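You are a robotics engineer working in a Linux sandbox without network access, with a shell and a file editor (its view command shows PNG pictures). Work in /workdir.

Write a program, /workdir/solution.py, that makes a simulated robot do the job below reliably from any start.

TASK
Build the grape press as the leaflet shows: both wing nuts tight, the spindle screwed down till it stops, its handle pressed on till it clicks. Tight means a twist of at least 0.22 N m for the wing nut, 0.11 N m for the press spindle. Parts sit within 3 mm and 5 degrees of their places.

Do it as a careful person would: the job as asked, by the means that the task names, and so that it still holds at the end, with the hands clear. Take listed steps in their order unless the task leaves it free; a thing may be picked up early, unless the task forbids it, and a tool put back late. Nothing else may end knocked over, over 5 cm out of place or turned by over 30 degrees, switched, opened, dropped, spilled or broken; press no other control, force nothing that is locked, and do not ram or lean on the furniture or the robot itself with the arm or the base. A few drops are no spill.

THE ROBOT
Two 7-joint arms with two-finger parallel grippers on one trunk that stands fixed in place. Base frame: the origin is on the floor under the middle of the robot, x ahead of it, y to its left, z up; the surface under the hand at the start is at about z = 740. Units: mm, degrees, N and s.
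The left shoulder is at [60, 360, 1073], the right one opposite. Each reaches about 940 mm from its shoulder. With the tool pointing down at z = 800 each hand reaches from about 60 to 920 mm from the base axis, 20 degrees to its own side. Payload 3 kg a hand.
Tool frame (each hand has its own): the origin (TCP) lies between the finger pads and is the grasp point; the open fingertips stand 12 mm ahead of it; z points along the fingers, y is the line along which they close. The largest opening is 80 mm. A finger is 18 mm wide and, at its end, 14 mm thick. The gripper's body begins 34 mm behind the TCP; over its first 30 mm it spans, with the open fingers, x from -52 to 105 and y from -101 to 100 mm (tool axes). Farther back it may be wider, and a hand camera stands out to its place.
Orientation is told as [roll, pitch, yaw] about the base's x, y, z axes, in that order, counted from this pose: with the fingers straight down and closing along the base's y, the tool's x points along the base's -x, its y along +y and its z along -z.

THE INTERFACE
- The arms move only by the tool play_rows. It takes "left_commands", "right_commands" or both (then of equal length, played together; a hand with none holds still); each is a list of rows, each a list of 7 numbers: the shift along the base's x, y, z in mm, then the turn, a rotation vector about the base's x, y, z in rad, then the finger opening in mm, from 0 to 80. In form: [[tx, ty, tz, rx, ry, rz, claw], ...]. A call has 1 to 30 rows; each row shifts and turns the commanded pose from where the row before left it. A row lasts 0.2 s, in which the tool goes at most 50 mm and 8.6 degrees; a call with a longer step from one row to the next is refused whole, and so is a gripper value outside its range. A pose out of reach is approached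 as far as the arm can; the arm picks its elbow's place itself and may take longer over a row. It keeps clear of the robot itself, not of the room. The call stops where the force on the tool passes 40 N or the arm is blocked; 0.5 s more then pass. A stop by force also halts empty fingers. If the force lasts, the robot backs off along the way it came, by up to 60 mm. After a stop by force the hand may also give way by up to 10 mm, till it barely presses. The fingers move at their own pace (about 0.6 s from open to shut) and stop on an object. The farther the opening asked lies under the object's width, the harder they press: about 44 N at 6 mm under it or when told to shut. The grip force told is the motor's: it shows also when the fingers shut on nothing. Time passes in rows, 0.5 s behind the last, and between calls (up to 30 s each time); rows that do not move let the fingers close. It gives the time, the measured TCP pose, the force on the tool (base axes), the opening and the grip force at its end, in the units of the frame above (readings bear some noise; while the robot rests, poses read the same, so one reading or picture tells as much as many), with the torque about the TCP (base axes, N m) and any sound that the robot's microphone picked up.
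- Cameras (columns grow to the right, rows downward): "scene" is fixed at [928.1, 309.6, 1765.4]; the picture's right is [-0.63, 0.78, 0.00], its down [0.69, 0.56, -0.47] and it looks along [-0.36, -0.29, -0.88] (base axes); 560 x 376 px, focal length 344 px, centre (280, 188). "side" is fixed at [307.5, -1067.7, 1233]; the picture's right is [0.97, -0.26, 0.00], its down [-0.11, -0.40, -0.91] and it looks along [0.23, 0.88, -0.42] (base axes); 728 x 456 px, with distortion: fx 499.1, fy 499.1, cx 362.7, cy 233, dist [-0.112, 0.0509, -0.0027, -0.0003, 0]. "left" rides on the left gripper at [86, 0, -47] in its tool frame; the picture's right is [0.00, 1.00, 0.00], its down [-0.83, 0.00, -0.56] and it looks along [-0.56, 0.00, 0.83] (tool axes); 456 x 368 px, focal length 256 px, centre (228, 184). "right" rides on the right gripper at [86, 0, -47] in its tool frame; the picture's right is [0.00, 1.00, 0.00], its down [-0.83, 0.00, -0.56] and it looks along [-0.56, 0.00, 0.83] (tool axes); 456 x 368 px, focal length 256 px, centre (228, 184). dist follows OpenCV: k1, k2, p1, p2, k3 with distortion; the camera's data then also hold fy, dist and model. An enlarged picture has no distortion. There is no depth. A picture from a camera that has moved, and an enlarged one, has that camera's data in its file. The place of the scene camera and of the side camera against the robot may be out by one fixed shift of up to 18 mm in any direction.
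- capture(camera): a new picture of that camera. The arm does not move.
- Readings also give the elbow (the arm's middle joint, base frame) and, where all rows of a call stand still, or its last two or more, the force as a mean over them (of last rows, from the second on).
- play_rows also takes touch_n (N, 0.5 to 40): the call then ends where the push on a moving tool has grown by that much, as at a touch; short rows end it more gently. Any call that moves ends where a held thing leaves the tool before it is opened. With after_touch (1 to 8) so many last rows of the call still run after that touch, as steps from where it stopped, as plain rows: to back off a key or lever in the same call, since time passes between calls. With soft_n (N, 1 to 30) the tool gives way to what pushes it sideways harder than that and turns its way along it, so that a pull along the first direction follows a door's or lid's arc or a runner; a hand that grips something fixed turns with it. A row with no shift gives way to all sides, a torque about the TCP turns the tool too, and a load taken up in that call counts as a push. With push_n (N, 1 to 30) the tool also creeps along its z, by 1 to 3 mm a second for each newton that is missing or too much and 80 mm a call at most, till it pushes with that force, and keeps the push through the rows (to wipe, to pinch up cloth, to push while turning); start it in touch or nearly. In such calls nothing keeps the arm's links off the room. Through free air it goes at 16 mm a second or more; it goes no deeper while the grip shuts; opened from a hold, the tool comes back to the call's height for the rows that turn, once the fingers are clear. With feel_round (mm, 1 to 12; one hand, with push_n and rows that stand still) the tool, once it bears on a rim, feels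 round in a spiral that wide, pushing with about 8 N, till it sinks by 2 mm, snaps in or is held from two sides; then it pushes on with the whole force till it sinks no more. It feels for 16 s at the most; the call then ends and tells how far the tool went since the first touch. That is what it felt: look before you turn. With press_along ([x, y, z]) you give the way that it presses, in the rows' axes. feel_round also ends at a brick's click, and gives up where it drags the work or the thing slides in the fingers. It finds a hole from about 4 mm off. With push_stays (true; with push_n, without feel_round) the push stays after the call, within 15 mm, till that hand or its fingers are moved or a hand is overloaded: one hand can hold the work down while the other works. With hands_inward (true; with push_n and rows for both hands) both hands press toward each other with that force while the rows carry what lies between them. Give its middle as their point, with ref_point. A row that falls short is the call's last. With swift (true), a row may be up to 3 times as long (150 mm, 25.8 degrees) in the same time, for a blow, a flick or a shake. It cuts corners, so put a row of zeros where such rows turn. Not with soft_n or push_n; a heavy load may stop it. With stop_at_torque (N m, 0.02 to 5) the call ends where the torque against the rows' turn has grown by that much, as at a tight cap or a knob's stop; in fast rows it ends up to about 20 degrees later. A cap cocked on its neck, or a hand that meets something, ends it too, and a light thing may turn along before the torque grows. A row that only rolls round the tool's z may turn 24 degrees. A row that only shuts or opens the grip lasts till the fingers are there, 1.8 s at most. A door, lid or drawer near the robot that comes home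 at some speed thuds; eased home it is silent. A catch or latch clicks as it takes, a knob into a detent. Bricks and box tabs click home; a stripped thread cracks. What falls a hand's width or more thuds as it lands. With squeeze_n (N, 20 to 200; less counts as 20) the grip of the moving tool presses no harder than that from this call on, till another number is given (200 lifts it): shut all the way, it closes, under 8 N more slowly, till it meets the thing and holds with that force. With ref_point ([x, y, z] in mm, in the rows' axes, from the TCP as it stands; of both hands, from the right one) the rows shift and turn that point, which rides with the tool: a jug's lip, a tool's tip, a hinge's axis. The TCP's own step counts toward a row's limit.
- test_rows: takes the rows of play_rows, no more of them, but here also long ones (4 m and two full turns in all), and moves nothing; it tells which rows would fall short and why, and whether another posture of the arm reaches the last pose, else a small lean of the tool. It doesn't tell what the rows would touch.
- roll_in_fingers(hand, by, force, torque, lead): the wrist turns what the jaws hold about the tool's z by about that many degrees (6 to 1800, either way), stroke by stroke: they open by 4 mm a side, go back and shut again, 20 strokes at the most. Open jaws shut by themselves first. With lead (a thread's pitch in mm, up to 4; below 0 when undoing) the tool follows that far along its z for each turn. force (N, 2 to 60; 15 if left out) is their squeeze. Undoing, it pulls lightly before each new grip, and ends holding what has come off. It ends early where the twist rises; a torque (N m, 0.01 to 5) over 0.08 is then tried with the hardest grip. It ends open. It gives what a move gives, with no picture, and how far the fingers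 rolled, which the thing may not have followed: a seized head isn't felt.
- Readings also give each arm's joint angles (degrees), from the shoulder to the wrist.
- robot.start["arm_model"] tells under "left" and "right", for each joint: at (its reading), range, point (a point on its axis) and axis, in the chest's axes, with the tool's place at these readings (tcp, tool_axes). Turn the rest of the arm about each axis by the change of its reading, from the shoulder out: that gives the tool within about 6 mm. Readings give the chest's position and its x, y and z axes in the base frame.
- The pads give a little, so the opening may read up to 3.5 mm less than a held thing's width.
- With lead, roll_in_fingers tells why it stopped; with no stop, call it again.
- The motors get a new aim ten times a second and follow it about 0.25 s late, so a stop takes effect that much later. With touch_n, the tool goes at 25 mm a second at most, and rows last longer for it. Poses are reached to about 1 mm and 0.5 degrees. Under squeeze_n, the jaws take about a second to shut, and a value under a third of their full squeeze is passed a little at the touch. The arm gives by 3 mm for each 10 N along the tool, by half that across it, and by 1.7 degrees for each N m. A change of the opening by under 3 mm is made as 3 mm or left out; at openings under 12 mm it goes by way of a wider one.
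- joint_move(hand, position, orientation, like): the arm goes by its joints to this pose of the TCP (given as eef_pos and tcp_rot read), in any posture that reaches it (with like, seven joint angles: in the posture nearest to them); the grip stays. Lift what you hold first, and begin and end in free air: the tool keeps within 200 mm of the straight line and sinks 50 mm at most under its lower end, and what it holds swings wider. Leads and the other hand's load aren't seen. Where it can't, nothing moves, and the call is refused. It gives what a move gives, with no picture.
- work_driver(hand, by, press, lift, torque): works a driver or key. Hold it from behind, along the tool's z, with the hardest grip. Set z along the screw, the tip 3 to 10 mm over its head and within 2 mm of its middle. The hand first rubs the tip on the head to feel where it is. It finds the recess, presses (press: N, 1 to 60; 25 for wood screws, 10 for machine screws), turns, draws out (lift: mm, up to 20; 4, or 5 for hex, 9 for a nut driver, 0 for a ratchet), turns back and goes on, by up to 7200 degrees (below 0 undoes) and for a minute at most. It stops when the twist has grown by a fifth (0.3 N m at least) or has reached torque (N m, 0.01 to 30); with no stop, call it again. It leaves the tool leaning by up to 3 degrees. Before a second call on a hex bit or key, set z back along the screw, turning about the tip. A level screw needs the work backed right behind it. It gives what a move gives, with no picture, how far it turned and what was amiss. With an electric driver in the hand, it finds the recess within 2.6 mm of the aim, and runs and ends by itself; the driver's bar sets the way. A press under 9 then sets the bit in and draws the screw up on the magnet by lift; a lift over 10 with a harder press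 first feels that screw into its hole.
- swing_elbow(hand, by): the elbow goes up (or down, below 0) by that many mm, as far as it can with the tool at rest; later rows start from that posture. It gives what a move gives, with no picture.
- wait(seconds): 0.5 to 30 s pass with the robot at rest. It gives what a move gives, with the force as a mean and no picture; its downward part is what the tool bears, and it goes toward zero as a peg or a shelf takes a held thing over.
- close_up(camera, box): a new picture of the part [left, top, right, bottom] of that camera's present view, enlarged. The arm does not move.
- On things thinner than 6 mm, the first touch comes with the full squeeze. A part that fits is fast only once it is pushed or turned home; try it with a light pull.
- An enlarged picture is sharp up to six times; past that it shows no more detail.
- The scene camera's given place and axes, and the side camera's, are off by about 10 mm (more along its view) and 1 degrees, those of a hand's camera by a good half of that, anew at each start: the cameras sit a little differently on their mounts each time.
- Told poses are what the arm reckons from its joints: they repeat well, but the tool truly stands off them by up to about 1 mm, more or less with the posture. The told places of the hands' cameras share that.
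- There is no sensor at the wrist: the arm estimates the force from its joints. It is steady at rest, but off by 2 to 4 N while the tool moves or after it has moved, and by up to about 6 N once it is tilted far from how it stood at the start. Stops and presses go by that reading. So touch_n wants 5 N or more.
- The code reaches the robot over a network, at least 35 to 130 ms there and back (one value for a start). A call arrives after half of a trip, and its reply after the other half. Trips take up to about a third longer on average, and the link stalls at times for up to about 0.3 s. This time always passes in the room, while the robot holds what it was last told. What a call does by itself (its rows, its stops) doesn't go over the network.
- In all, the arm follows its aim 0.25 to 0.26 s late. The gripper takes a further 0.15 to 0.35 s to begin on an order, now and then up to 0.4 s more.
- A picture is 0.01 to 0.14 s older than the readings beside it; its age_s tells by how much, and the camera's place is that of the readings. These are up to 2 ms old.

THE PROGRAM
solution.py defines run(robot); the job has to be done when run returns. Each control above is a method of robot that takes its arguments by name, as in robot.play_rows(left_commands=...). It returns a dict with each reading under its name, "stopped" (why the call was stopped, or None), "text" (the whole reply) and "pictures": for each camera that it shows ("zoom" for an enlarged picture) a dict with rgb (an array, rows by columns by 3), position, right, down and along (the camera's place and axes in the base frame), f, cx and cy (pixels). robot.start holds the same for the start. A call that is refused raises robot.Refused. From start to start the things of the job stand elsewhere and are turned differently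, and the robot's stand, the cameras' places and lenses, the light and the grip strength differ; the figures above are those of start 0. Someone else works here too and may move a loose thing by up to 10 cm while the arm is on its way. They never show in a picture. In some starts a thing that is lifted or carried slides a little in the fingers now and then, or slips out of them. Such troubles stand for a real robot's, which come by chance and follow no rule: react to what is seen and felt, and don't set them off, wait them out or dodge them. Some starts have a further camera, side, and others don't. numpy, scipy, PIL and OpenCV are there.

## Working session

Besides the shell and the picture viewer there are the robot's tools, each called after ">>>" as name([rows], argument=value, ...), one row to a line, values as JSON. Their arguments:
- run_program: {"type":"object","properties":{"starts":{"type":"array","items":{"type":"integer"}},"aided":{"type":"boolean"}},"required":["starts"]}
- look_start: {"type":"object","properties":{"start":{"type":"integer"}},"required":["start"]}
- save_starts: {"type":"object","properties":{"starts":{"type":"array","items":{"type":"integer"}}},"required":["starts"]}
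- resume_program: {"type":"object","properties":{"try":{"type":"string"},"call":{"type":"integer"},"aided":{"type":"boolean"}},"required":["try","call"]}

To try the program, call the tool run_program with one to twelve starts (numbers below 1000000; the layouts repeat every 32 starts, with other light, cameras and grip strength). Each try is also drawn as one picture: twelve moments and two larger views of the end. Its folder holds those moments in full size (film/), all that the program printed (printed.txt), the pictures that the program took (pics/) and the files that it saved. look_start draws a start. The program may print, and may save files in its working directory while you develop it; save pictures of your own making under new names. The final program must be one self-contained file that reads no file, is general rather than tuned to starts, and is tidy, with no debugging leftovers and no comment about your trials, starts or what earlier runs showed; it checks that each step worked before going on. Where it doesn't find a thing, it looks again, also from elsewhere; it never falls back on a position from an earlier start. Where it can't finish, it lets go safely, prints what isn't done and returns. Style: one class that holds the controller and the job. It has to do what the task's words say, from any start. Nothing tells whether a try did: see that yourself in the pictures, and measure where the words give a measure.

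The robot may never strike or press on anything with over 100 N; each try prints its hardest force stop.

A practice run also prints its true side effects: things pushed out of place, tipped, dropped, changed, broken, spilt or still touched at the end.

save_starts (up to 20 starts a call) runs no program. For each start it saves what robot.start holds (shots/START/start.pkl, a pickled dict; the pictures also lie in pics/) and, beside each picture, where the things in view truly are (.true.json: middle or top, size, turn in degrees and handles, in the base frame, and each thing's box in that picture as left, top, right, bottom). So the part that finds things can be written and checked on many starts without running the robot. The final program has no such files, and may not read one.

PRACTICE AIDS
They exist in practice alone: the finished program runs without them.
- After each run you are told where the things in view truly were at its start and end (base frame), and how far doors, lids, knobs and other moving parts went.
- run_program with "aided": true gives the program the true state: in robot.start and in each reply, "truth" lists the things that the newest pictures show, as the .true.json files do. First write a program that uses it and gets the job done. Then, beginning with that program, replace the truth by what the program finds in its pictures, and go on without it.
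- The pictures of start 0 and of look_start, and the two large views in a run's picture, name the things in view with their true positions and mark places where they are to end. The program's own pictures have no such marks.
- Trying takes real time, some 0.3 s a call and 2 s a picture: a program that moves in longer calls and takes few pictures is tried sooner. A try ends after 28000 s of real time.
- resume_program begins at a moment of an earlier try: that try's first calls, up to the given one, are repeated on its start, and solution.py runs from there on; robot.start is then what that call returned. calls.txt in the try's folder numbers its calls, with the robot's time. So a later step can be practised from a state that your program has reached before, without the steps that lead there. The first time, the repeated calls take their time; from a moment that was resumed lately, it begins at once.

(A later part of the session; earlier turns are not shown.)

View /workdir/runs/025_start9/film.png

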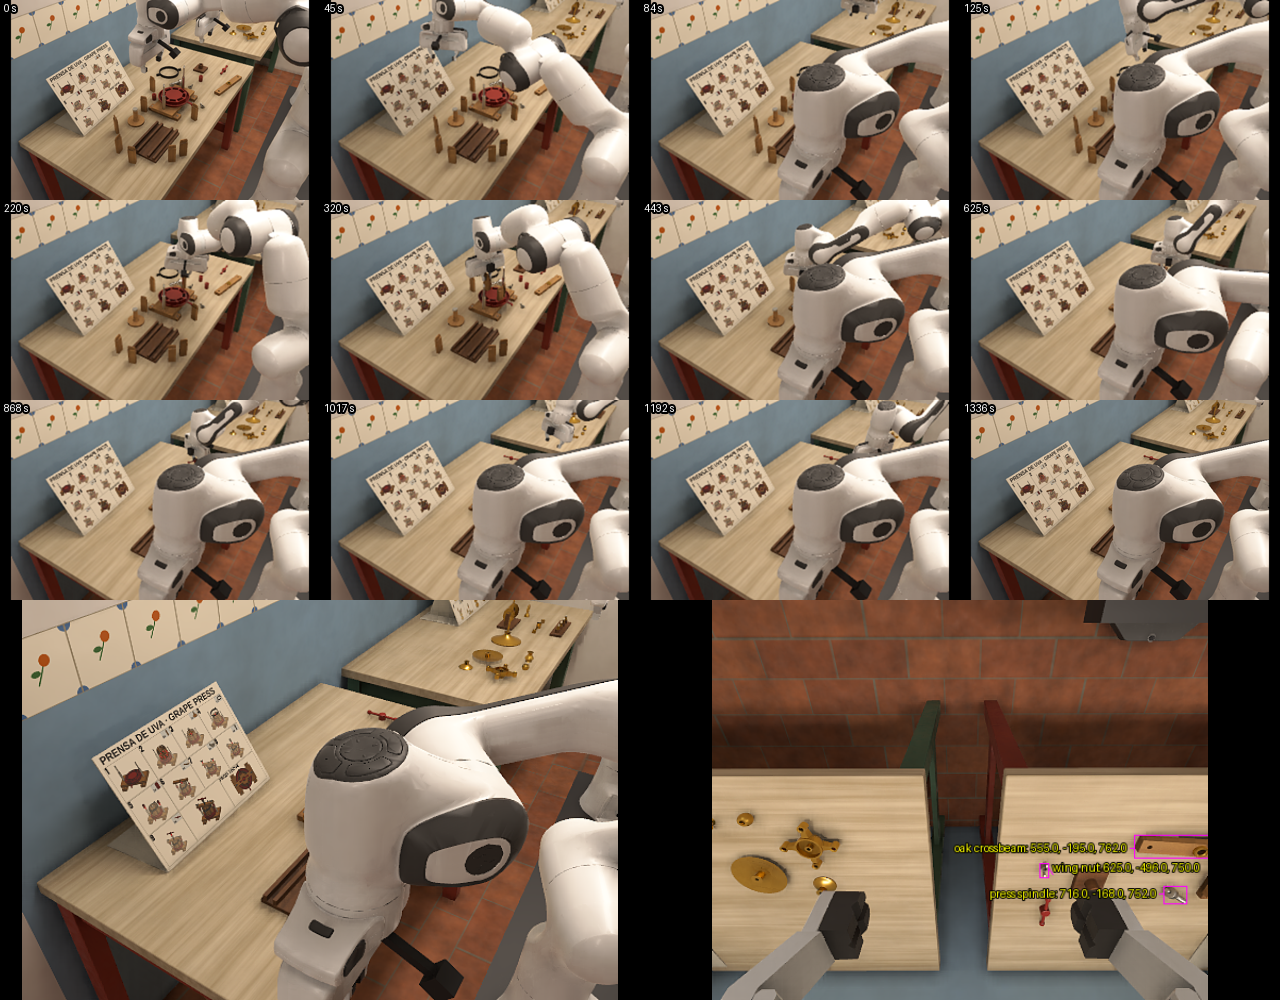

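```bash
cd /workdir && tail -n +151 runs/025_start9/log.txt | cut -c1-170 | head -30; echo; grep -n "^48[3-9] \|^49[0-2] " runs/025_start9/trace.txt | cut -c1-260; echo ======; grep -v "confirm\|hold \|seat \|found\|MOUNTED" runs/025_start19/log.txt | cut -c1-200 | head -60
```

```text
605 857 confirm handle 0.69 d[-0.0 -0.0 0.0|0.0 0.0 -0.0] far 0.69 d[-0.0 -0.0 0.0|0.0 0.0 -0.0]
611 868 hold handle 0.52 len 294 d[-0.0 0.2 0.8|-0.0 0.0 0.1] gap 23.7
616 878 hold handle 0.54 len 296 d[-0.3 0.0 0.1|-0.0 -0.2 -0.0] gap 23.7
622 884 confirm handle 0.69 d[-0.4 -0.2 0.0|0.0 0.0 0.2] far 0.69 d[-0.4 -0.2 0.0|0.0 0.0 0.2]
622 884 TROUBLE no beam can be picked up @move_part>step
653 906 TROUBLE no beam can be picked up @move_part>step
684 926 TROUBLE no beam can be picked up @move_part>step
715 944 TROUBLE no beam can be picked up @move_part>step
746 964 TROUBLE no beam can be picked up @move_part>step
777 983 TROUBLE no beam can be picked up @move_part>step
808 1002 TROUBLE no beam can be picked up @move_part>step
839 1021 TROUBLE no beam can be picked up @move_part>step
870 1040 TROUBLE no beam can be picked up @move_part>step
901 1060 TROUBLE no beam can be picked up @move_part>step
932 1079 TROUBLE no beam can be picked up @move_part>step
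963 1098 TROUBLE no beam can be picked up @move_part>step
994 1118 TROUBLE no beam can be picked up @move_part>step
1025 1138 TROUBLE no beam can be picked up @move_part>step
1056 1157 TROUBLE no beam can be picked up @move_part>step
1087 1176 TROUBLE no beam can be picked up @move_part>step
1118 1196 TROUBLE no beam can be picked up @move_part>step
1149 1215 TROUBLE no beam can be picked up @move_part>step
1180 1234 TROUBLE no beam can be picked up @move_part>step
1211 1253 TROUBLE no beam can be picked up @move_part>step
1242 1272 TROUBLE no beam can be picked up @move_part>step
1273 1291 TROUBLE no beam can be picked up @move_part>step
1304 1310 TROUBLE no beam can be picked up @move_part>step
1335 1329 TROUBLE no beam can be picked up @move_part>step

237:483 680.1 play_rows {'left_commands': 9} | [455.3, -305.1, 870.6] [0.0, 0.1, -101.5] F[1.7, -1.3, -1.5] T[-0.1, 0.19, 0.03] gap 33.9 J[55, 56, 8, 62, -7, 63, -39] | None
238:485 682.6 play_rows {'left_commands': 14} | [575.3, -147.2, 950.1] [-0.4, 0.3, -95.1] F[-0.1, -0.5, 1.6] T[-0.07, -0.04, 0.05] gap 0.0 J[41, 38, 4, 80, -3, 62, -49] | stopped in row 9 (left hand): the held thing left the tool; the commanded pose is now the
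239:486 683.8 play_rows {'left_commands': 1} | [575.5, -147.2, 950.0] [-0.3, 0.4, -95.0] F[-0.9, -1.1, 1.6] T[0.04, -0.13, 0.02] gap 9.9 J[41, 38, 4, 80, -3, 62, -49] | None
240:487 684.6 play_rows {'left_commands': 1, 'touch_n': 25} | [575.5, -147.1, 950.0] [-0.3, 0.4, -95.0] F[-0.6, -1.3, 2.0] T[0.07, -0.11, 0.02] gap 9.9 J[41, 38, 4, 80, -3, 62, -49] | None
241:488 691.2 play_rows {'left_commands': 30} | [275.0, 677.7, 1123.5] [-0.1, 0.0, -3.3] F[-1.0, 0.9, 1.4] T[-0.11, -0.19, 0.05] gap 9.9 J[-20, -37, -31, 141, -18, 73, -42] | None
242:489 692.2 play_rows {'left_commands': 2} | [250.0, 679.8, 1129.9] [0.0, 0.0, 0.2] F[-1.3, -1.4, 1.9] T[0.06, -0.09, 0.02] gap 9.9 J[-22, -40, -30, 142, -20, 75, -41] | None
243:490 698.5 play_rows {'right_commands': 24} | [575.1, -100.8, 1043.5] [0.1, 15.0, -90.0] F[0.6, 0.5, 0.5] T[0.35, -0.12, -0.01] gap 80.0 J[27, 4, -4, 120, 18, 52, 103] | None
======
78 71 calibrated left (487.5 49.8 740.5 y0.0 t0.0) 0.69
154 138 calibrated right (486.5 50.0 739.8 y-0.0 t0.0) 0.70
154 138 plan stave (379.8 -36.2 740.0 y-46.8 t0.0) right lean 0 slide [0. 0. 0.] w14 /0 to (533.2 69.0 782.0 y112.5 t0.0) cost 3
174 191 put stave d[0.4 -0.2 -0.2|-0.0 0.1 0.0] F [ 1.  -0.1  2.6]
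179 195 seated stave 0.64 len 225 d[-0.4 -0.3 -0.0|-0.0 -0.1 0.0]
179 195 plan stave (359.3 199.1 740.0 y-53.9 t0.0) right lean 0 slide [0. 0. 0.] w14 /0 to (440.8 69.0 782.0 y-112.5 t0.0) cost 3
197 224 put stave d[-0.2 0.1 -0.2|0.2 -0.1 -0.0] F [ 0.2 -0.5  5.9]
202 228 seated stave 0.76 len 225 d[-0.7 0.1 -0.1|-0.1 -0.0 -0.1]
202 228 plan stave (261.1 276.1 740.0 y-116.8 t0.0) right lean 15 slide [0. 0. 0.] w14 /15 to (506.1 3.7 782.0 y-157.5 t0.0) cost 7
213 251 TROUBLE the arm fell short @move_part>travel
215 255 TROUBLE stopped in row 10 (right hand): the force on the tool passed its limit at 52 N (the readings are from after the stop); the commanded pose is now the m @put>travel
229 277 plan stave (675.4 -296.1 740.0 y0.4 t0.0) right lean 15 slide [0. 0. 0.] w14 /15 to (506.1 3.7 782.0 y-157.5 t0.0) cost 7
248 308 put stave d[0.3 0.3 -0.3|-0.2 0.0 0.2] F [-0.8 -3.2  4.1]
253 312 seated stave 0.67 len 218 d[0.2 -0.1 -0.3|0.1 0.1 -0.0]
253 312 plan stave (582.4 381.3 740.0 y68.6 t0.0) left lean 0 slide [0. 0. 0.] w14 /0 to (533.2 30.8 782.0 y-112.5 t0.0) cost 6
273 352 put stave d[0.1 0.2 -0.8|-0.0 -0.2 0.1] F [-1.8  2.   8.2]
278 356 seated stave 0.58 len 191 d[0.8 -0.2 -0.1|-0.1 0.0 -0.1]
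278 356 plan stave (658.6 215.2 740.0 y45.1 t0.0) left lean 0 slide [0. 0. 0.] w14 /0 to (440.8 30.8 782.0 y-67.5 t0.0) cost 8
296 388 put stave d[0.2 0.4 -0.7|0.1 -0.1 -0.1] F [-1.   2.1  0.9]
300 391 seated stave 0.71 len 186 d[0.4 0.2 -0.1|-0.2 0.2 -0.1]
300 391 plan stave (495.5 272.1 740.0 y-81.1 t0.0) left lean 8 slide [0. 0. 0.] w14 /8 to (506.1 96.1 782.0 y-22.5 t0.0) cost 11
318 419 put stave d[0.4 -0.0 -0.5|0.0 0.0 -0.2] F [-2.   1.7  5.7]
323 423 seated stave 0.78 len 232 d[0.2 0.4 0.4|-0.1 0.2 0.0]
323 423 plan stave (555.5 209.2 740.0 y120.2 t0.0) left lean 0 slide [0. 0. 0.] w30 /0 to (601.0 453.9 740.0 y0.0 t0.0) cost 10
344 462 plan stave (600.9 454.8 740.0 y0.2 t0.0) left lean 8 slide [0. 0. 0.] w14 /8 to (467.8 3.7 782.0 y157.5 t0.0) cost 9
362 493 put stave d[0.2 -0.9 -1.1|0.1 -0.2 -0.3] F [0.7 1.4 1.9]
367 498 seated stave 0.76 len 198 d[0.2 -0.2 -0.1|-0.1 0.2 -0.2]
367 498 plan stave (589.9 55.0 740.0 y-83.6 t0.0) left lean 30 slide [0. 0. 0.] w30 /30 to (601.0 453.9 740.0 y0.0 t0.0) cost 17
389 531 plan stave (601.4 453.7 740.0 y0.0 t0.0) left lean 8 slide [0. 0. 0.] w14 /8 to (467.8 96.1 782.0 y-157.5 t0.0) cost 11
407 560 put stave d[-0.6 -0.7 -0.6|-0.1 -0.2 -0.1] F [-0.7  1.8  2.7]
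412 565 seated stave 0.66 len 205 d[0.1 -0.2 0.0|0.1 0.2 -0.0]
412 565 plan ram (579.9 295.6 740.0 y0.0 t0.0) left lean 0 slide [0. 0. 0.] w22 /0 to (487.0 49.9 803.7 y-30.0 t0.0) cost 4
431 596 put ram d[0.5 -0.2 -0.2|-0.1 -0.1 0.1] F [0.4 0.7 3.8]
436 599 seated ram 0.61 len 381 d[1.0 1.1 0.9|0.2 0.1 0.0]
436 599 plan spindle (645.6 -151.7 773.1 y48.9 t107.5) right lean 2 slide [0. 0. 0.] w13 /22 to (675.0 -287.2 746.6 y-52.5 t83.4) cost 21
446 622 inspect spindle 0.50 (645.6 -151.7 773.1 y48.9 t107.5) -> (645.4 -152.6 770.4 y49.1 t104.8) 3 free
446 622 plan spindle (645.4 -152.6 770.4 y49.1 t104.8) right lean 8 slide [0. 0. 0.] w13 /29 to (684.6 -360.6 746.6 y67.5 t83.4) cost 20
466 654 plan hoop (720.7 -107.4 740.0 y-122.1 t0.0) right lean 7 slide [0. 0. 0.] w8 /7 to (487.0 49.9 861.0 y90.0 t0.0) cost 5
483 684 put hoop d[-1.0 -0.4 -0.3|0.0 -0.2 0.0] F [-1.6 -1.6  5. ]
487 688 seated hoop 0.55 len 394 d[-2.9 -1.0 -4.6|-0.6 0.3 -5.6]
496 699 inspect hoop 0.77 (487.0 49.9 861.0 y90.0 t0.0) -> (485.3 48.9 860.5 y90.0 t0.0) 3 free
496 699 plan sleeve (315.5 114.3 740.0 y0.0 t0.0) right lean 0 slide [0. 0. 0.] w23 /0 to (487.0 147.9 861.0 y-150.0 t0.0) cost 6
504 724 TROUBLE stopped in row 8 (right hand): the held thing left the tool; the commanded pose is now the measured one @move_part>lift_off
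538 758 plan sleeve (274.4 -95.7 740.0 y-0.0 t0.0) left lean 0 slide [0. 0. 0.] w23 /0 to (487.0 -48.1 861.0 y-0.0 t0.0) cost 7
557 791 put sleeve d[-0.3 0.1 -0.5|-0.2 -0.1 -0.0] F [-0.3  2.2 -1.5]
561 794 seated sleeve 0.68 len 168 d[0.5 -0.1 0.1|-0.0 -0.0 -0.0]
561 794 plan sleeve (310.1 122.7 751.4 y123.3 t90.0) right lean 37 slide [0. 0. 0.] w23 /53 to (487.0 147.9 861.0 y60.0 t0.0) cost 16
570 810 inspect sleeve 0.53 (310.1 122.7 751.4 y123.3 t90.0) -> (310.2 123.1 751.4 y123.1 t90.0) 3 
570 810 plan sleeve (310.2 123.1 751.4 y123.1 t90.0) right lean 37 slide [0. 0. 0.] w23 /53 to (487.0 147.9 861.0 y60.0 t0.0) cost 16
574 826 TROUBLE the arm fell short @move_part>travel
575 827 plan sleeve (310.2 123.1 751.4 y123.1 t90.0) right lean 37 slide [0. 0. 0.] w23 /53 to (487.0 147.9 861.0 y60.0 t0.0) cost 14
576 828 TROUBLE the arm fell short @move_part>travel
577 829 plan sleeve (310.2 123.1 751.4 y123.1 t90.0) right lean 37 slide [0. 0. 0.] w23 /53 to (487.0 147.9 861.0 y60.0 t0.0) cost 14
578 831 TROUBLE the arm fell short @move_part>travel
579 832 plan sleeve (310.2 123.1 751.4 y123.1 t90.0) right lean 37 slide [0. 0. 0.] w23 /53 to (487.0 147.9 861.0 y60.0 t0.0) cost 14
580 833 TROUBLE the arm fell short @move_part>travel
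581 834 plan sleeve (310.2 123.1 751.4 y123.1 t90.0) right lean 37 slide [0. 0. 0.] w23 /53 to (487.0 147.9 861.0 y60.0 t0.0) cost 14
582 836 TROUBLE the arm fell short @move_part>travel
583 836 plan sleeve (310.2 123.1 751.4 y123.1 t90.0) right lean 37 slide [0. 0. 0.] w23 /53 to (487.0 147.9 861.0 y60.0 t0.0) cost 14
584 838 TROUBLE the arm fell short @move_part>travel
```

```bash
cd /workdir && grep -v "confirm\|seat \|MOUNTED" runs/025_start11/log.txt | cut -c1-170 | tail -n +22 | head -120
```

```text
154 123 plan stave (402.5 185.7 740.0 y-60.8 t0.0) right lean 8 slide [0. 0. 0.] w14 /7 to (532.8 69.7 782.0 y-67.4 t0.0) cost 5
164 168 hold stave 0.66 len 169 d[-1.2 0.4 0.3|0.2 4.9 0.6] gap 13.4
169 175 hold stave 0.67 len 169 d[-0.2 -0.1 -0.1|0.2 0.3 -0.1] gap 13.4
172 177 put stave d[0.5 -0.1 28.8|-0.2 -0.1 -0.0] F [0.8 0.2 2. ]
175 194 hold stave 0.67 len 161 d[-0.3 0.1 -0.7|-0.3 -5.5 0.0] gap 13.4
175 194 FELT stave left 27.3 d[1.4 -1.5 26.1|0.1 -0.0 -0.2] F [ 0.3 -1.4  9.9]
182 207 hold stave 0.68 len 161 d[0.1 -0.0 0.1|0.0 -0.1 -0.0] gap 13.4
185 209 put stave d[0.2 0.6 27.8|0.1 0.0 0.1] F [-0.9  0.2  0.2]
188 226 hold stave 0.65 len 160 d[0.1 -0.0 -0.5|-0.4 -3.5 -0.1] gap 13.4
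188 226 FELT stave left 27.6 d[0.7 -0.2 26.8|0.7 -0.1 -1.7] F [-3.  -0.5  8. ]
195 242 hold stave 0.44 len 194 d[-0.0 -0.4 7.0|0.2 -6.2 -1.0] gap 13.4
210 259 inspect stave 0.69 (694.6 -320.5 740.0 y0.0 t0.0) -> (696.5 -321.7 740.0 y-0.5 t0.0) 3 
210 259 plan stave (696.5 -321.7 740.0 y-0.5 t0.0) right lean 0 slide [0. 0. 0.] w14 /0 to (532.8 69.7 782.0 y112.6 t0.0) cost 0
219 273 hold stave 0.85 len 167 d[-0.1 -0.1 -0.0|-0.2 -0.1 -0.1] gap 13.9
224 282 hold stave 0.77 len 167 d[0.2 0.3 -0.1|-0.2 -0.0 0.4] gap 13.9
227 285 put stave d[0.4 -1.2 -0.0|0.1 0.1 -0.3] F [-2.6  0.1  6.1]
232 289 seated stave 0.58 len 221 d[-0.2 -0.5 0.1|0.0 0.0 -0.1]
232 289 plan stave (599.6 214.2 740.0 y-179.5 t0.0) right lean 0 slide [0. 0. 0.] w14 /0 to (440.4 69.6 782.0 y67.6 t0.0) cost 7
242 303 hold stave 0.76 len 200 d[-0.1 0.1 -0.1|0.7 -0.2 0.0] gap 13.4
247 312 hold stave 0.78 len 200 d[0.5 0.1 0.4|-0.3 0.5 0.1] gap 13.4
251 316 put stave d[0.1 0.5 0.6|-0.2 0.1 -0.2] F [-1.6 -1.7  9.8]
256 319 seated stave 0.76 len 221 d[-0.1 -0.3 -0.1|-0.0 0.0 -0.2]
256 319 plan stave (600.9 156.2 740.0 y56.4 t0.0) left lean 0 slide [0. 0. 0.] w14 /0 to (532.9 31.4 782.0 y67.6 t0.0) cost 8
267 342 hold stave 0.72 len 231 d[-0.2 -0.1 -0.5|0.2 0.1 0.0] gap 13.9
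272 350 hold stave 0.60 len 162 d[-0.2 -0.1 0.1|-0.0 0.2 -0.2] gap 13.9
275 353 put stave d[0.6 -0.7 -0.8|0.2 -0.1 -0.2] F [2.  0.6 7.3]
280 357 seated stave 0.44 len 200 d[0.5 0.0 -0.0|-0.1 0.1 -0.2]
280 357 plan stave (581.5 272.3 740.0 y-24.9 t0.0) left lean 0 slide [0. 0. 0.] w14 /0 to (440.5 31.3 782.0 y-67.4 t0.0) cost 8
288 371 TROUBLE the stave has slipped @move_part>pick
323 408 found stave (592.6 255.8 740.0 y-25.0 t0.0) 0.59 
323 408 plan stave (592.6 255.8 740.0 y-25.0 t0.0) left lean 0 slide [0. 0. 0.] w14 /0 to (440.5 31.3 782.0 y-67.4 t0.0) cost 5
333 425 hold stave 0.58 len 239 d[0.0 -0.0 -0.2|0.3 0.2 -0.1] gap 13.9
338 434 hold stave 0.65 len 237 d[0.2 0.3 -0.6|-0.3 0.1 -2.4] gap 13.9
341 436 put stave d[0.8 -0.0 19.0|-0.1 -0.1 0.3] F [2.2 1.7 1.5]
344 442 hold stave 0.55 len 148 d[0.0 0.1 -0.3|-0.2 0.5 -0.1] gap 13.9
344 442 FELT stave left 0.1 d[0.8 -1.1 -0.3|-0.2 -0.2 1.7] F [-0.9  3.9  9.8]
348 445 seated stave 0.57 len 215 d[0.0 -0.0 0.3|-0.1 0.2 -0.6]
348 445 plan stave (443.0 479.1 740.0 y-153.1 t0.0) left lean 7 slide [0. 0. 0.] w14 /7 to (505.7 96.7 782.0 y157.6 t0.0) cost 12
358 460 hold stave 0.65 len 231 d[-0.2 -0.1 -0.2|0.1 -0.1 -0.1] gap 13.9
363 469 hold stave 0.58 len 191 d[0.2 0.1 -0.3|0.0 -0.1 0.0] gap 13.9
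366 472 put stave d[0.1 -0.2 -0.2|-0.1 0.0 -0.0] F [0.1 2.7 7.5]
371 476 seated stave 0.55 len 212 d[0.0 0.3 0.3|0.1 -0.2 -0.0]
371 476 plan stave (516.8 220.2 740.0 y80.4 t0.0) left lean 8 slide [0. 0. 0.] w14 /7 to (505.8 4.3 782.0 y22.6 t0.0) cost 13
381 490 hold stave 0.65 len 255 d[0.1 0.0 -0.7|-0.3 0.3 -2.3] gap 13.9
386 499 hold stave 0.58 len 178 d[0.2 0.1 -0.2|-0.0 -0.5 0.1] gap 13.9
389 502 put stave d[0.6 -0.6 18.5|-0.0 -0.3 0.6] F [ 3.8  2.5 -1.1]
392 507 hold stave 0.67 len 76 d[0.1 0.0 -0.1|0.0 0.1 0.0] gap 13.9
392 507 FELT stave left -0.2 d[1.3 -0.3 -0.3|-0.2 0.6 0.5] F [1.8 2.  1.4]
396 511 seated stave 0.54 len 198 d[0.1 0.0 0.3|-0.1 0.0 -0.8]
396 511 plan stave (478.9 344.0 747.0 y-1.1 t90.0) left lean 30 slide [0. 0. 0.] w30 /60 to (594.6 254.5 740.0 y0.0 t0.0) cost 21
405 525 inspect stave 0.63 (478.9 344.0 747.0 y-1.1 t90.0) -> (479.3 343.9 747.0 y-1.1 t90.0) 3 
405 525 plan stave (479.3 343.9 747.0 y-1.1 t90.0) left lean 38 slide [0. 0. 0.] w30 /52 to (594.6 254.5 740.0 y0.0 t0.0) cost 21
414 540 hold stave 0.53 len 227 d[0.1 0.1 -0.6|-0.2 0.5 0.1] gap 29.2
415 543 TROUBLE stopped in row 13 (left hand): the held thing left the tool; the commanded pose is now the measured one @move_part>travel
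447 565 found stave (529.2 209.9 755.0 y108.2 t90.0) 0.58 
447 565 plan stave (491.0 419.8 747.0 y15.2 t90.0) left lean 30 slide [0. 0. 0.] w30 /60 to (594.6 329.5 740.0 y0.0 t0.0) cost 24
456 582 inspect stave 0.68 (491.0 419.8 747.0 y15.2 t90.0) -> (491.5 419.9 747.0 y15.2 t90.0) 3 
456 582 plan stave (491.5 419.9 747.0 y15.2 t90.0) left lean 30 slide [0. 0. 0.] w30 /60 to (594.6 329.5 740.0 y0.0 t0.0) cost 24
465 599 hold stave 0.69 len 227 d[-0.2 -0.1 -0.0|0.1 0.9 -0.2] gap 29.4
472 614 hold stave 0.23 len 227 d[-0.4 0.1 -0.1|0.1 -0.1 0.1] gap 29.2
487 633 inspect stave 0.60 (594.6 329.5 740.0 y0.0 t0.0) -> (594.0 330.8 740.0 y0.3 t0.0) 3 
487 633 plan stave (594.0 330.8 740.0 y0.3 t0.0) left lean 8 slide [0. 0. 0.] w14 /8 to (467.6 4.3 782.0 y157.6 t0.0) cost 9
497 649 hold stave 0.66 len 227 d[0.4 0.2 -0.6|-0.1 0.1 0.1] gap 13.9
503 662 hold stave 0.62 len 168 d[-0.9 -0.1 -0.4|0.2 0.0 -0.1] gap 13.9
506 665 put stave d[-0.1 -0.7 -0.6|0.1 0.2 0.1] F [2.1 3.7 6.2]
511 669 seated stave 0.59 len 228 d[0.2 0.4 0.1|0.1 0.1 -0.2]
511 669 plan stave (529.2 209.9 755.0 y108.2 t90.0) left lean 38 slide [0. 0. 0.] w14 /52 to (569.6 479.5 740.0 y-90.0 t0.0) cost 24
520 682 inspect stave 0.61 (529.2 209.9 755.0 y108.2 t90.0) -> (529.9 210.7 755.0 y108.3 t90.0) 3 
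520 682 plan stave (529.9 210.7 755.0 y108.3 t90.0) left lean 38 slide [0. 0. 0.] w14 /52 to (569.6 479.5 740.0 y-90.0 t0.0) cost 24
528 698 hold stave 0.48 len 274 d[1.3 0.7 -1.2|-1.8 -0.5 -1.4] gap 13.9
532 710 hold stave 0.52 len 275 d[0.4 -0.3 0.6|0.3 0.5 -0.4] gap 13.9
547 731 inspect stave 0.61 (569.6 479.5 740.0 y-90.0 t0.0) -> (568.3 478.2 740.0 y-92.3 t0.0) 3 
547 731 plan stave (568.3 478.2 740.0 y-92.3 t0.0) left lean 8 slide [0. 0. 0.] w14 /7 to (467.5 96.7 782.0 y22.6 t0.0) cost 11
556 742 hold stave 0.57 len 267 d[0.9 1.4 -0.8|0.0 -0.5 -2.6] gap 13.9
562 757 hold stave 0.57 len 255 d[-1.1 -0.4 0.6|0.5 0.6 -0.4] gap 13.9
565 759 put stave d[0.3 -0.8 18.5|-0.5 -0.1 0.1] F [ 3.5  1.8 -2. ]
568 766 hold stave 0.56 len 164 d[-0.3 -0.2 0.3|0.2 -0.1 -0.1] gap 13.9
568 766 FELT stave left -1.4 d[1.1 -0.9 -1.1|0.6 -0.7 2.6] F [3.9 0.  1.4]
572 769 seated stave 0.51 len 219 d[0.1 -0.4 0.3|-0.3 -0.1 0.3]
572 769 plan ram (632.6 1.5 740.0 y-0.0 t0.0) left lean 0 slide [0. 0. 0.] w22 /0 to (486.6 50.5 803.7 y-89.9 t0.0) cost 4
582 784 hold ram 0.51 len 504 d[0.5 0.1 -1.3|-0.1 0.1 -0.0] gap 21.9
588 795 hold ram 0.56 len 504 d[0.8 0.3 0.2|-0.1 0.3 0.0] gap 21.9
591 800 put ram d[0.3 0.0 0.6|-0.3 0.3 0.1] F [1.3 2.7 0.8]
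595 804 seated ram 0.63 len 389 d[-0.0 0.1 1.6|-0.2 0.1 0.0]
595 804 plan hoop (567.2 -189.8 740.0 y177.0 t0.0) left lean 15 slide [0. 0. 0.] w8 /15 to (486.6 50.5 861.0 y-89.9 t0.0) cost 7
604 821 hold hoop 0.90 len 298 d[-0.0 -0.0 -0.8|0.1 0.3 -0.1] gap 7.8
608 828 hold hoop 0.66 len 298 d[0.5 0.0 -0.2|-0.1 -0.2 0.2] gap 7.8
611 831 put hoop d[0.3 -0.7 0.7|0.0 -0.4 -0.3] F [4.3 3.2 7. ]
615 836 seated hoop 0.79 len 285 d[0.2 -0.5 0.6|0.1 0.2 -0.1]
615 836 plan sleeve (359.8 -350.4 740.0 y-0.0 t0.0) left lean 0 slide [0. 0. 0.] w23 /0 to (486.7 -47.5 861.0 y0.1 t0.0) cost 6
625 857 hold sleeve 0.60 len 155 d[-0.5 -0.1 -0.8|0.1 0.3 -0.0] gap 21.1
630 862 hold sleeve 0.64 len 155 d[0.2 -0.0 0.0|-0.1 0.3 0.0] gap 21.1
634 867 put sleeve d[-0.6 -0.2 -0.8|-0.3 0.2 -0.1] F [ 2.5 -2.9  0.1]
638 870 seated sleeve 0.61 len 169 d[-0.5 0.3 0.5|0.1 -0.1 -0.0]
638 870 plan sleeve (458.4 -81.2 740.0 y0.0 t0.0) left lean 53 slide [-7. -4.  0.] w23 /53 to (486.5 148.5 861.0 y0.1 t0.0) cost 23
650 889 hold sleeve 0.70 len 147 d[-0.4 -0.1 -0.2|0.1 0.0 0.1] gap 20.7
655 894 hold sleeve 0.76 len 147 d[0.2 -0.0 -0.2|0.0 0.0 0.0] gap 20.7
659 898 put sleeve d[0.4 -0.3 -0.7|-0.5 0.1 -0.1] F [ 4.6 -0.4 -0.4]
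663 901 seated sleeve 0.70 len 153 d[-0.2 -0.4 0.2|-0.1 -0.2 0.0]
663 901 plan beam (325.7 -169.6 740.0 y82.0 t0.0) left lean 0 slide [0. 0. 0.] w34 /0 to (486.6 50.5 890.5 y90.1 t0.0) cost 1
672 917 hold beam 0.69 len 243 d[-0.1 -0.2 -0.5|-0.0 -0.1 -0.3] gap 34.0
676 922 hold beam 0.68 len 237 d[0.0 -0.1 -0.1|-0.0 0.0 0.1] gap 34.0
679 926 put beam d[-0.2 0.3 1.0|-0.1 -0.0 -0.0] F [ 3.3  3.4 -0.3]
682 928 seated beam 0.69 len 397 d[-0.2 0.1 1.0|0.1 0.0 -0.2]
682 928 plan nut (442.7 -317.8 740.0 y173.7 t0.0) left lean 0 slide [0. 0. 0.] w18 /0 to (486.7 -47.5 916.5 y0.1 t0.0) cost 10
692 948 hold nut 0.56 len 136 d[0.1 0.1 -0.7|0.0 0.1 0.1] gap 15.8
697 956 hold nut 0.61 len 135 d[0.8 0.1 0.4|0.0 -0.0 0.0] gap 15.8
701 958 put nut d[0.3 -0.3 -0.5|-0.3 -0.2 -0.3] F [1.5 2.1 7.8]
707 965 seated nut 0.72 len 150 d[0.1 0.0 0.3|0.0 -0.1 -0.3]
710 968 screw nut left 0.63 d[0.1 0.0 0.5|0.0 0.0 -0.7]
761 1072 TROUBLE the fingers missed the nut @screw_home>step
797 1101 screw nut left 0.13 d[0.8 0.9 -0.0|0.0 0.0 -1.5]
799 1104 TROUBLE the fingers missed the nut @screw_home>step
834 1133 screw nut left 0.14 d[0.1 -0.2 0.2|0.0 0.0 -6.8]
836 1136 TROUBLE the fingers missed the nut @screw_home>step
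871 1165 screw nut left 0.13 d[0.9 0.9 -0.0|0.0 0.0 -1.9]
873 1168 TROUBLE the fingers missed the nut @screw_home>step
909 1197 screw nut left 0.13 d[1.0 0.9 -0.0|0.0 0.0 -2.6]
911 1200 TROUBLE the fingers missed the nut @screw_home>step
946 1229 screw nut left 0.14 d[0.0 -0.2 0.1|0.0 0.0 -6.0]
```

```bash
cd /workdir && awk '$1>=203 && $1<=229' runs/025_start19/trace.txt | cut -c1-250; echo; awk '$1>=570 && $1<=577' runs/025_start19/trace.txt | cut -c1-250; grep -A4 "^== 213$\|^== 574$" runs/025_start19/text.txt | cut -c1-400
```

```text
203 240.4 play_rows {'right_commands': 30} | [260.8, 276.6, 868.5] [-0.2, -15.0, -116.8] F[-0.5, -0.3, -1.0] T[0.02, -0.25, 0.11] gap 30.0 J[29, 67, 66, 80, -53, 85, -146] | None
206 241.6 play_rows {'right_commands': 1} | [260.8, 276.7, 868.6] [-0.2, -15.0, -116.8] F[-0.3, -0.2, -0.6] T[0.03, -0.23, 0.11] gap 30.0 J[29, 67, 66, 80, -53, 85, -146] | None
207 244.6 play_rows {'right_commands': 6, 'touch_n': 8} | [260.6, 276.3, 809.5] [-0.2, -15.0, -117.3] F[-0.6, -1.3, -0.8] T[-0.05, -0.18, 0.23] gap 30.0 J[30, 72, 64, 79, -57, 81, -145] | None
208 245.8 play_rows {'right_commands': 1} | [260.7, 276.3, 809.6] [-0.2, -15.0, -117.3] F[-0.6, -1.3, -0.5] T[-0.02, -0.18, 0.23] gap 14.0 J[30, 72, 64, 79, -57, 81, -145] | None
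209 247.6 play_rows {'right_commands': 3, 'touch_n': 16} | [261.2, 276.5, 839.8] [-0.2, -15.0, -117.3] F[-0.8, -0.8, -1.5] T[-0.22, -0.14, -0.09] gap 14.0 J[30, 70, 65, 80, -55, 83, -145] | None
210 250.1 play_rows {'right_commands': 9} | [260.8, 276.4, 923.9] [-0.2, -15.0, -117.3] F[1.5, -0.8, -3.1] T[-0.04, 0.0, -0.08] gap 14.0 J[28, 64, 70, 78, -51, 90, -145] | None
213 251.3 play_rows {'right_commands': 21} | [261.1, 276.2, 929.8] [-0.2, -15.0, -117.3] F[1.0, -0.9, -2.7] T[0.02, 0.0, -0.14] gap 14.0 J[28, 64, 70, 78, -51, 90, -145] | None
214 252.1 play_rows {'right_commands': 10, 'touch_n': 25} | [260.9, 276.3, 929.5] [-0.2, -15.0, -117.3] F[0.7, -0.7, -2.6] T[0.01, -0.03, -0.13] gap 14.0 J[28, 64, 70, 78, -51, 90, -145] | None
215 254.8 play_rows {'right_commands': 13} | [483.0, 56.3, 867.4] [-2.6, -14.1, -150.9] F[1.6, -4.5, 18.1] T[0.92, -0.07, -0.27] gap 23.8 J[-13, 60, 69, 103, -50, 73, -136] | stopped in row 10 (right hand): the force on the tool passed its limit at 5
216 255.6 play_rows {'right_commands': 8, 'touch_n': 25} | [462.8, 90.8, 872.7] [-4.2, -14.4, -147.7] F[0.4, 0.4, -0.6] T[0.07, -0.02, 0.08] gap 14.0 J[-9, 61, 69, 100, -49, 74, -136] | stopped in row 1 (right hand): the force on the tool changed by 
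217 262.9 play_rows {'right_commands': 30} | [670.6, -263.0, 958.2] [-2.4, -12.5, 16.5] F[0.0, -1.0, -1.5] T[-0.01, -0.12, 0.01] gap 14.0 J[-34, 20, 44, 120, -26, 35, 10] | None
218 264.3 play_rows {'right_commands': 4} | [676.4, -295.6, 925.2] [0.1, -14.9, 0.4] F[-0.6, 0.2, 1.2] T[-0.16, -0.2, 0.19] gap 14.0 J[-30, 22, 36, 122, -29, 28, 26] | None
219 269.3 play_rows {'right_commands': 11, 'touch_n': 8} | [676.4, -295.5, 818.7] [0.1, -14.9, 0.4] F[-0.4, -2.4, -0.7] T[0.2, -0.12, 0.17] gap 14.0 J[-21, 35, 24, 119, -44, 18, 37] | None
220 270.3 play_rows {'right_commands': 2} | [676.3, -295.5, 818.6] [0.1, -14.9, 0.4] F[-0.4, -2.4, -1.0] T[0.19, -0.13, 0.17] gap 14.0 J[-21, 35, 24, 119, -44, 18, 37] | None
223 271.4 play_rows {'right_commands': 1} | [676.4, -295.4, 818.6] [-0.1, -14.4, 0.5] F[-0.5, -2.2, -1.0] T[0.19, -0.17, 0.2] gap 14.0 J[-21, 35, 24, 119, -43, 19, 37] | None
224 272.5 play_rows {'right_commands': 2, 'touch_n': 7} | [676.4, -295.5, 809.2] [0.0, -14.3, 0.5] F[-1.6, -1.3, 1.9] T[0.12, -0.13, 0.23] gap 14.0 J[-20, 36, 23, 118, -44, 18, 38] | None
225 273.5 play_rows {'right_commands': 1} | [676.6, -296.3, 809.8] [-0.1, -14.4, 0.5] F[-1.8, -2.6, -2.0] T[0.18, -0.29, 0.18] gap 14.0 J[-20, 36, 23, 118, -44, 18, 38] | None
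226 275.0 play_rows {'right_commands': 1} | [676.6, -296.3, 809.8] [-0.1, -14.4, 0.4] F[-1.4, -2.2, -1.9] T[0.15, -0.25, 0.17] gap 23.0 J[-20, 36, 23, 118, -44, 18, 38] | None
227 277.1 play_rows {'right_commands': 7} | [676.4, -296.0, 869.7] [-0.1, -14.4, 0.4] F[-0.9, -1.3, -1.9] T[0.1, -0.3, 0.09] gap 23.0 J[-25, 29, 30, 121, -36, 23, 32] | None

571 817.0 play_rows {'left_commands': 30} | [286.1, 656.1, 1112.8] [-0.6, 0.2, -15.6] F[-0.9, 0.5, -0.7] T[0.13, -0.17, -0.13] gap 32.2 J[-66, -33, 12, 144, 7, 70, -74] | None
572 818.3 play_rows {'left_commands': 3} | [250.4, 680.4, 1128.8] [-0.2, 0.0, 0.2] F[-1.1, 1.1, -1.1] T[0.01, -0.18, 0.0] gap 32.2 J[-72, -34, 11, 142, 7, 72, -65] | None
573 825.3 play_rows {'right_commands': 30} | [298.2, 146.7, 947.9] [-0.2, 37.4, 122.2] F[-2.0, -1.6, -3.2] T[-0.23, -0.42, 0.21] gap 39.0 J[19, 54, 74, 99, -65, 107, -16] | None
574 826.1 play_rows {'right_commands': 7} | [298.1, 146.0, 945.2] [-0.2, 37.3, 122.2] F[-1.5, -1.0, -0.6] T[-0.11, -0.27, 0.28] gap 39.0 J[18, 54, 73, 100, -65, 107, -16] | None
575 827.0 play_rows {'right_commands': 1, 'touch_n': 25} | [298.1, 145.9, 945.4] [-0.2, 37.2, 122.2] F[-1.6, -1.4, -0.7] T[-0.09, -0.27, 0.29] gap 39.0 J[18, 54, 73, 100, -65, 107, -16] | None
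576 828.5 play_rows {'right_commands': 7} | [298.1, 145.9, 945.3] [-0.2, 37.2, 122.2] F[-1.3, -1.1, -0.5] T[-0.1, -0.25, 0.27] gap 39.0 J[18, 54, 73, 100, -65, 107, -16] | None
577 829.3 play_rows {'right_commands': 1, 'touch_n': 25} | [298.1, 145.9, 945.3] [-0.2, 37.2, 122.2] F[-1.4, -1.1, -0.6] T[-0.11, -0.25, 0.27] gap 39.0 J[18, 54, 73, 100, -65, 107, -16] | None
== 213
right hand out of reach, approached as far as the arm can: row 1 (row 1: the arm would meet the other arm; short by 12.0 mm and 0.0 degrees)
right joints allow a turn about the tool's z of: [130.0, 0.0]
== 214
right hand out of reach, approached as far as the arm can: row 1 (row 1: the arm would meet the other arm; short by 10.0 mm and 0.0 degrees)
--
== 574
right hand out of reach, approached as far as the arm can: row 1 (row 1: the arm would meet the other arm; short by 17.0 mm and 0.0 degrees)
right joints allow a turn about the tool's z of: [140.0, -190.0]
stops so far: 1, the hardest at 52 N
== 575
```

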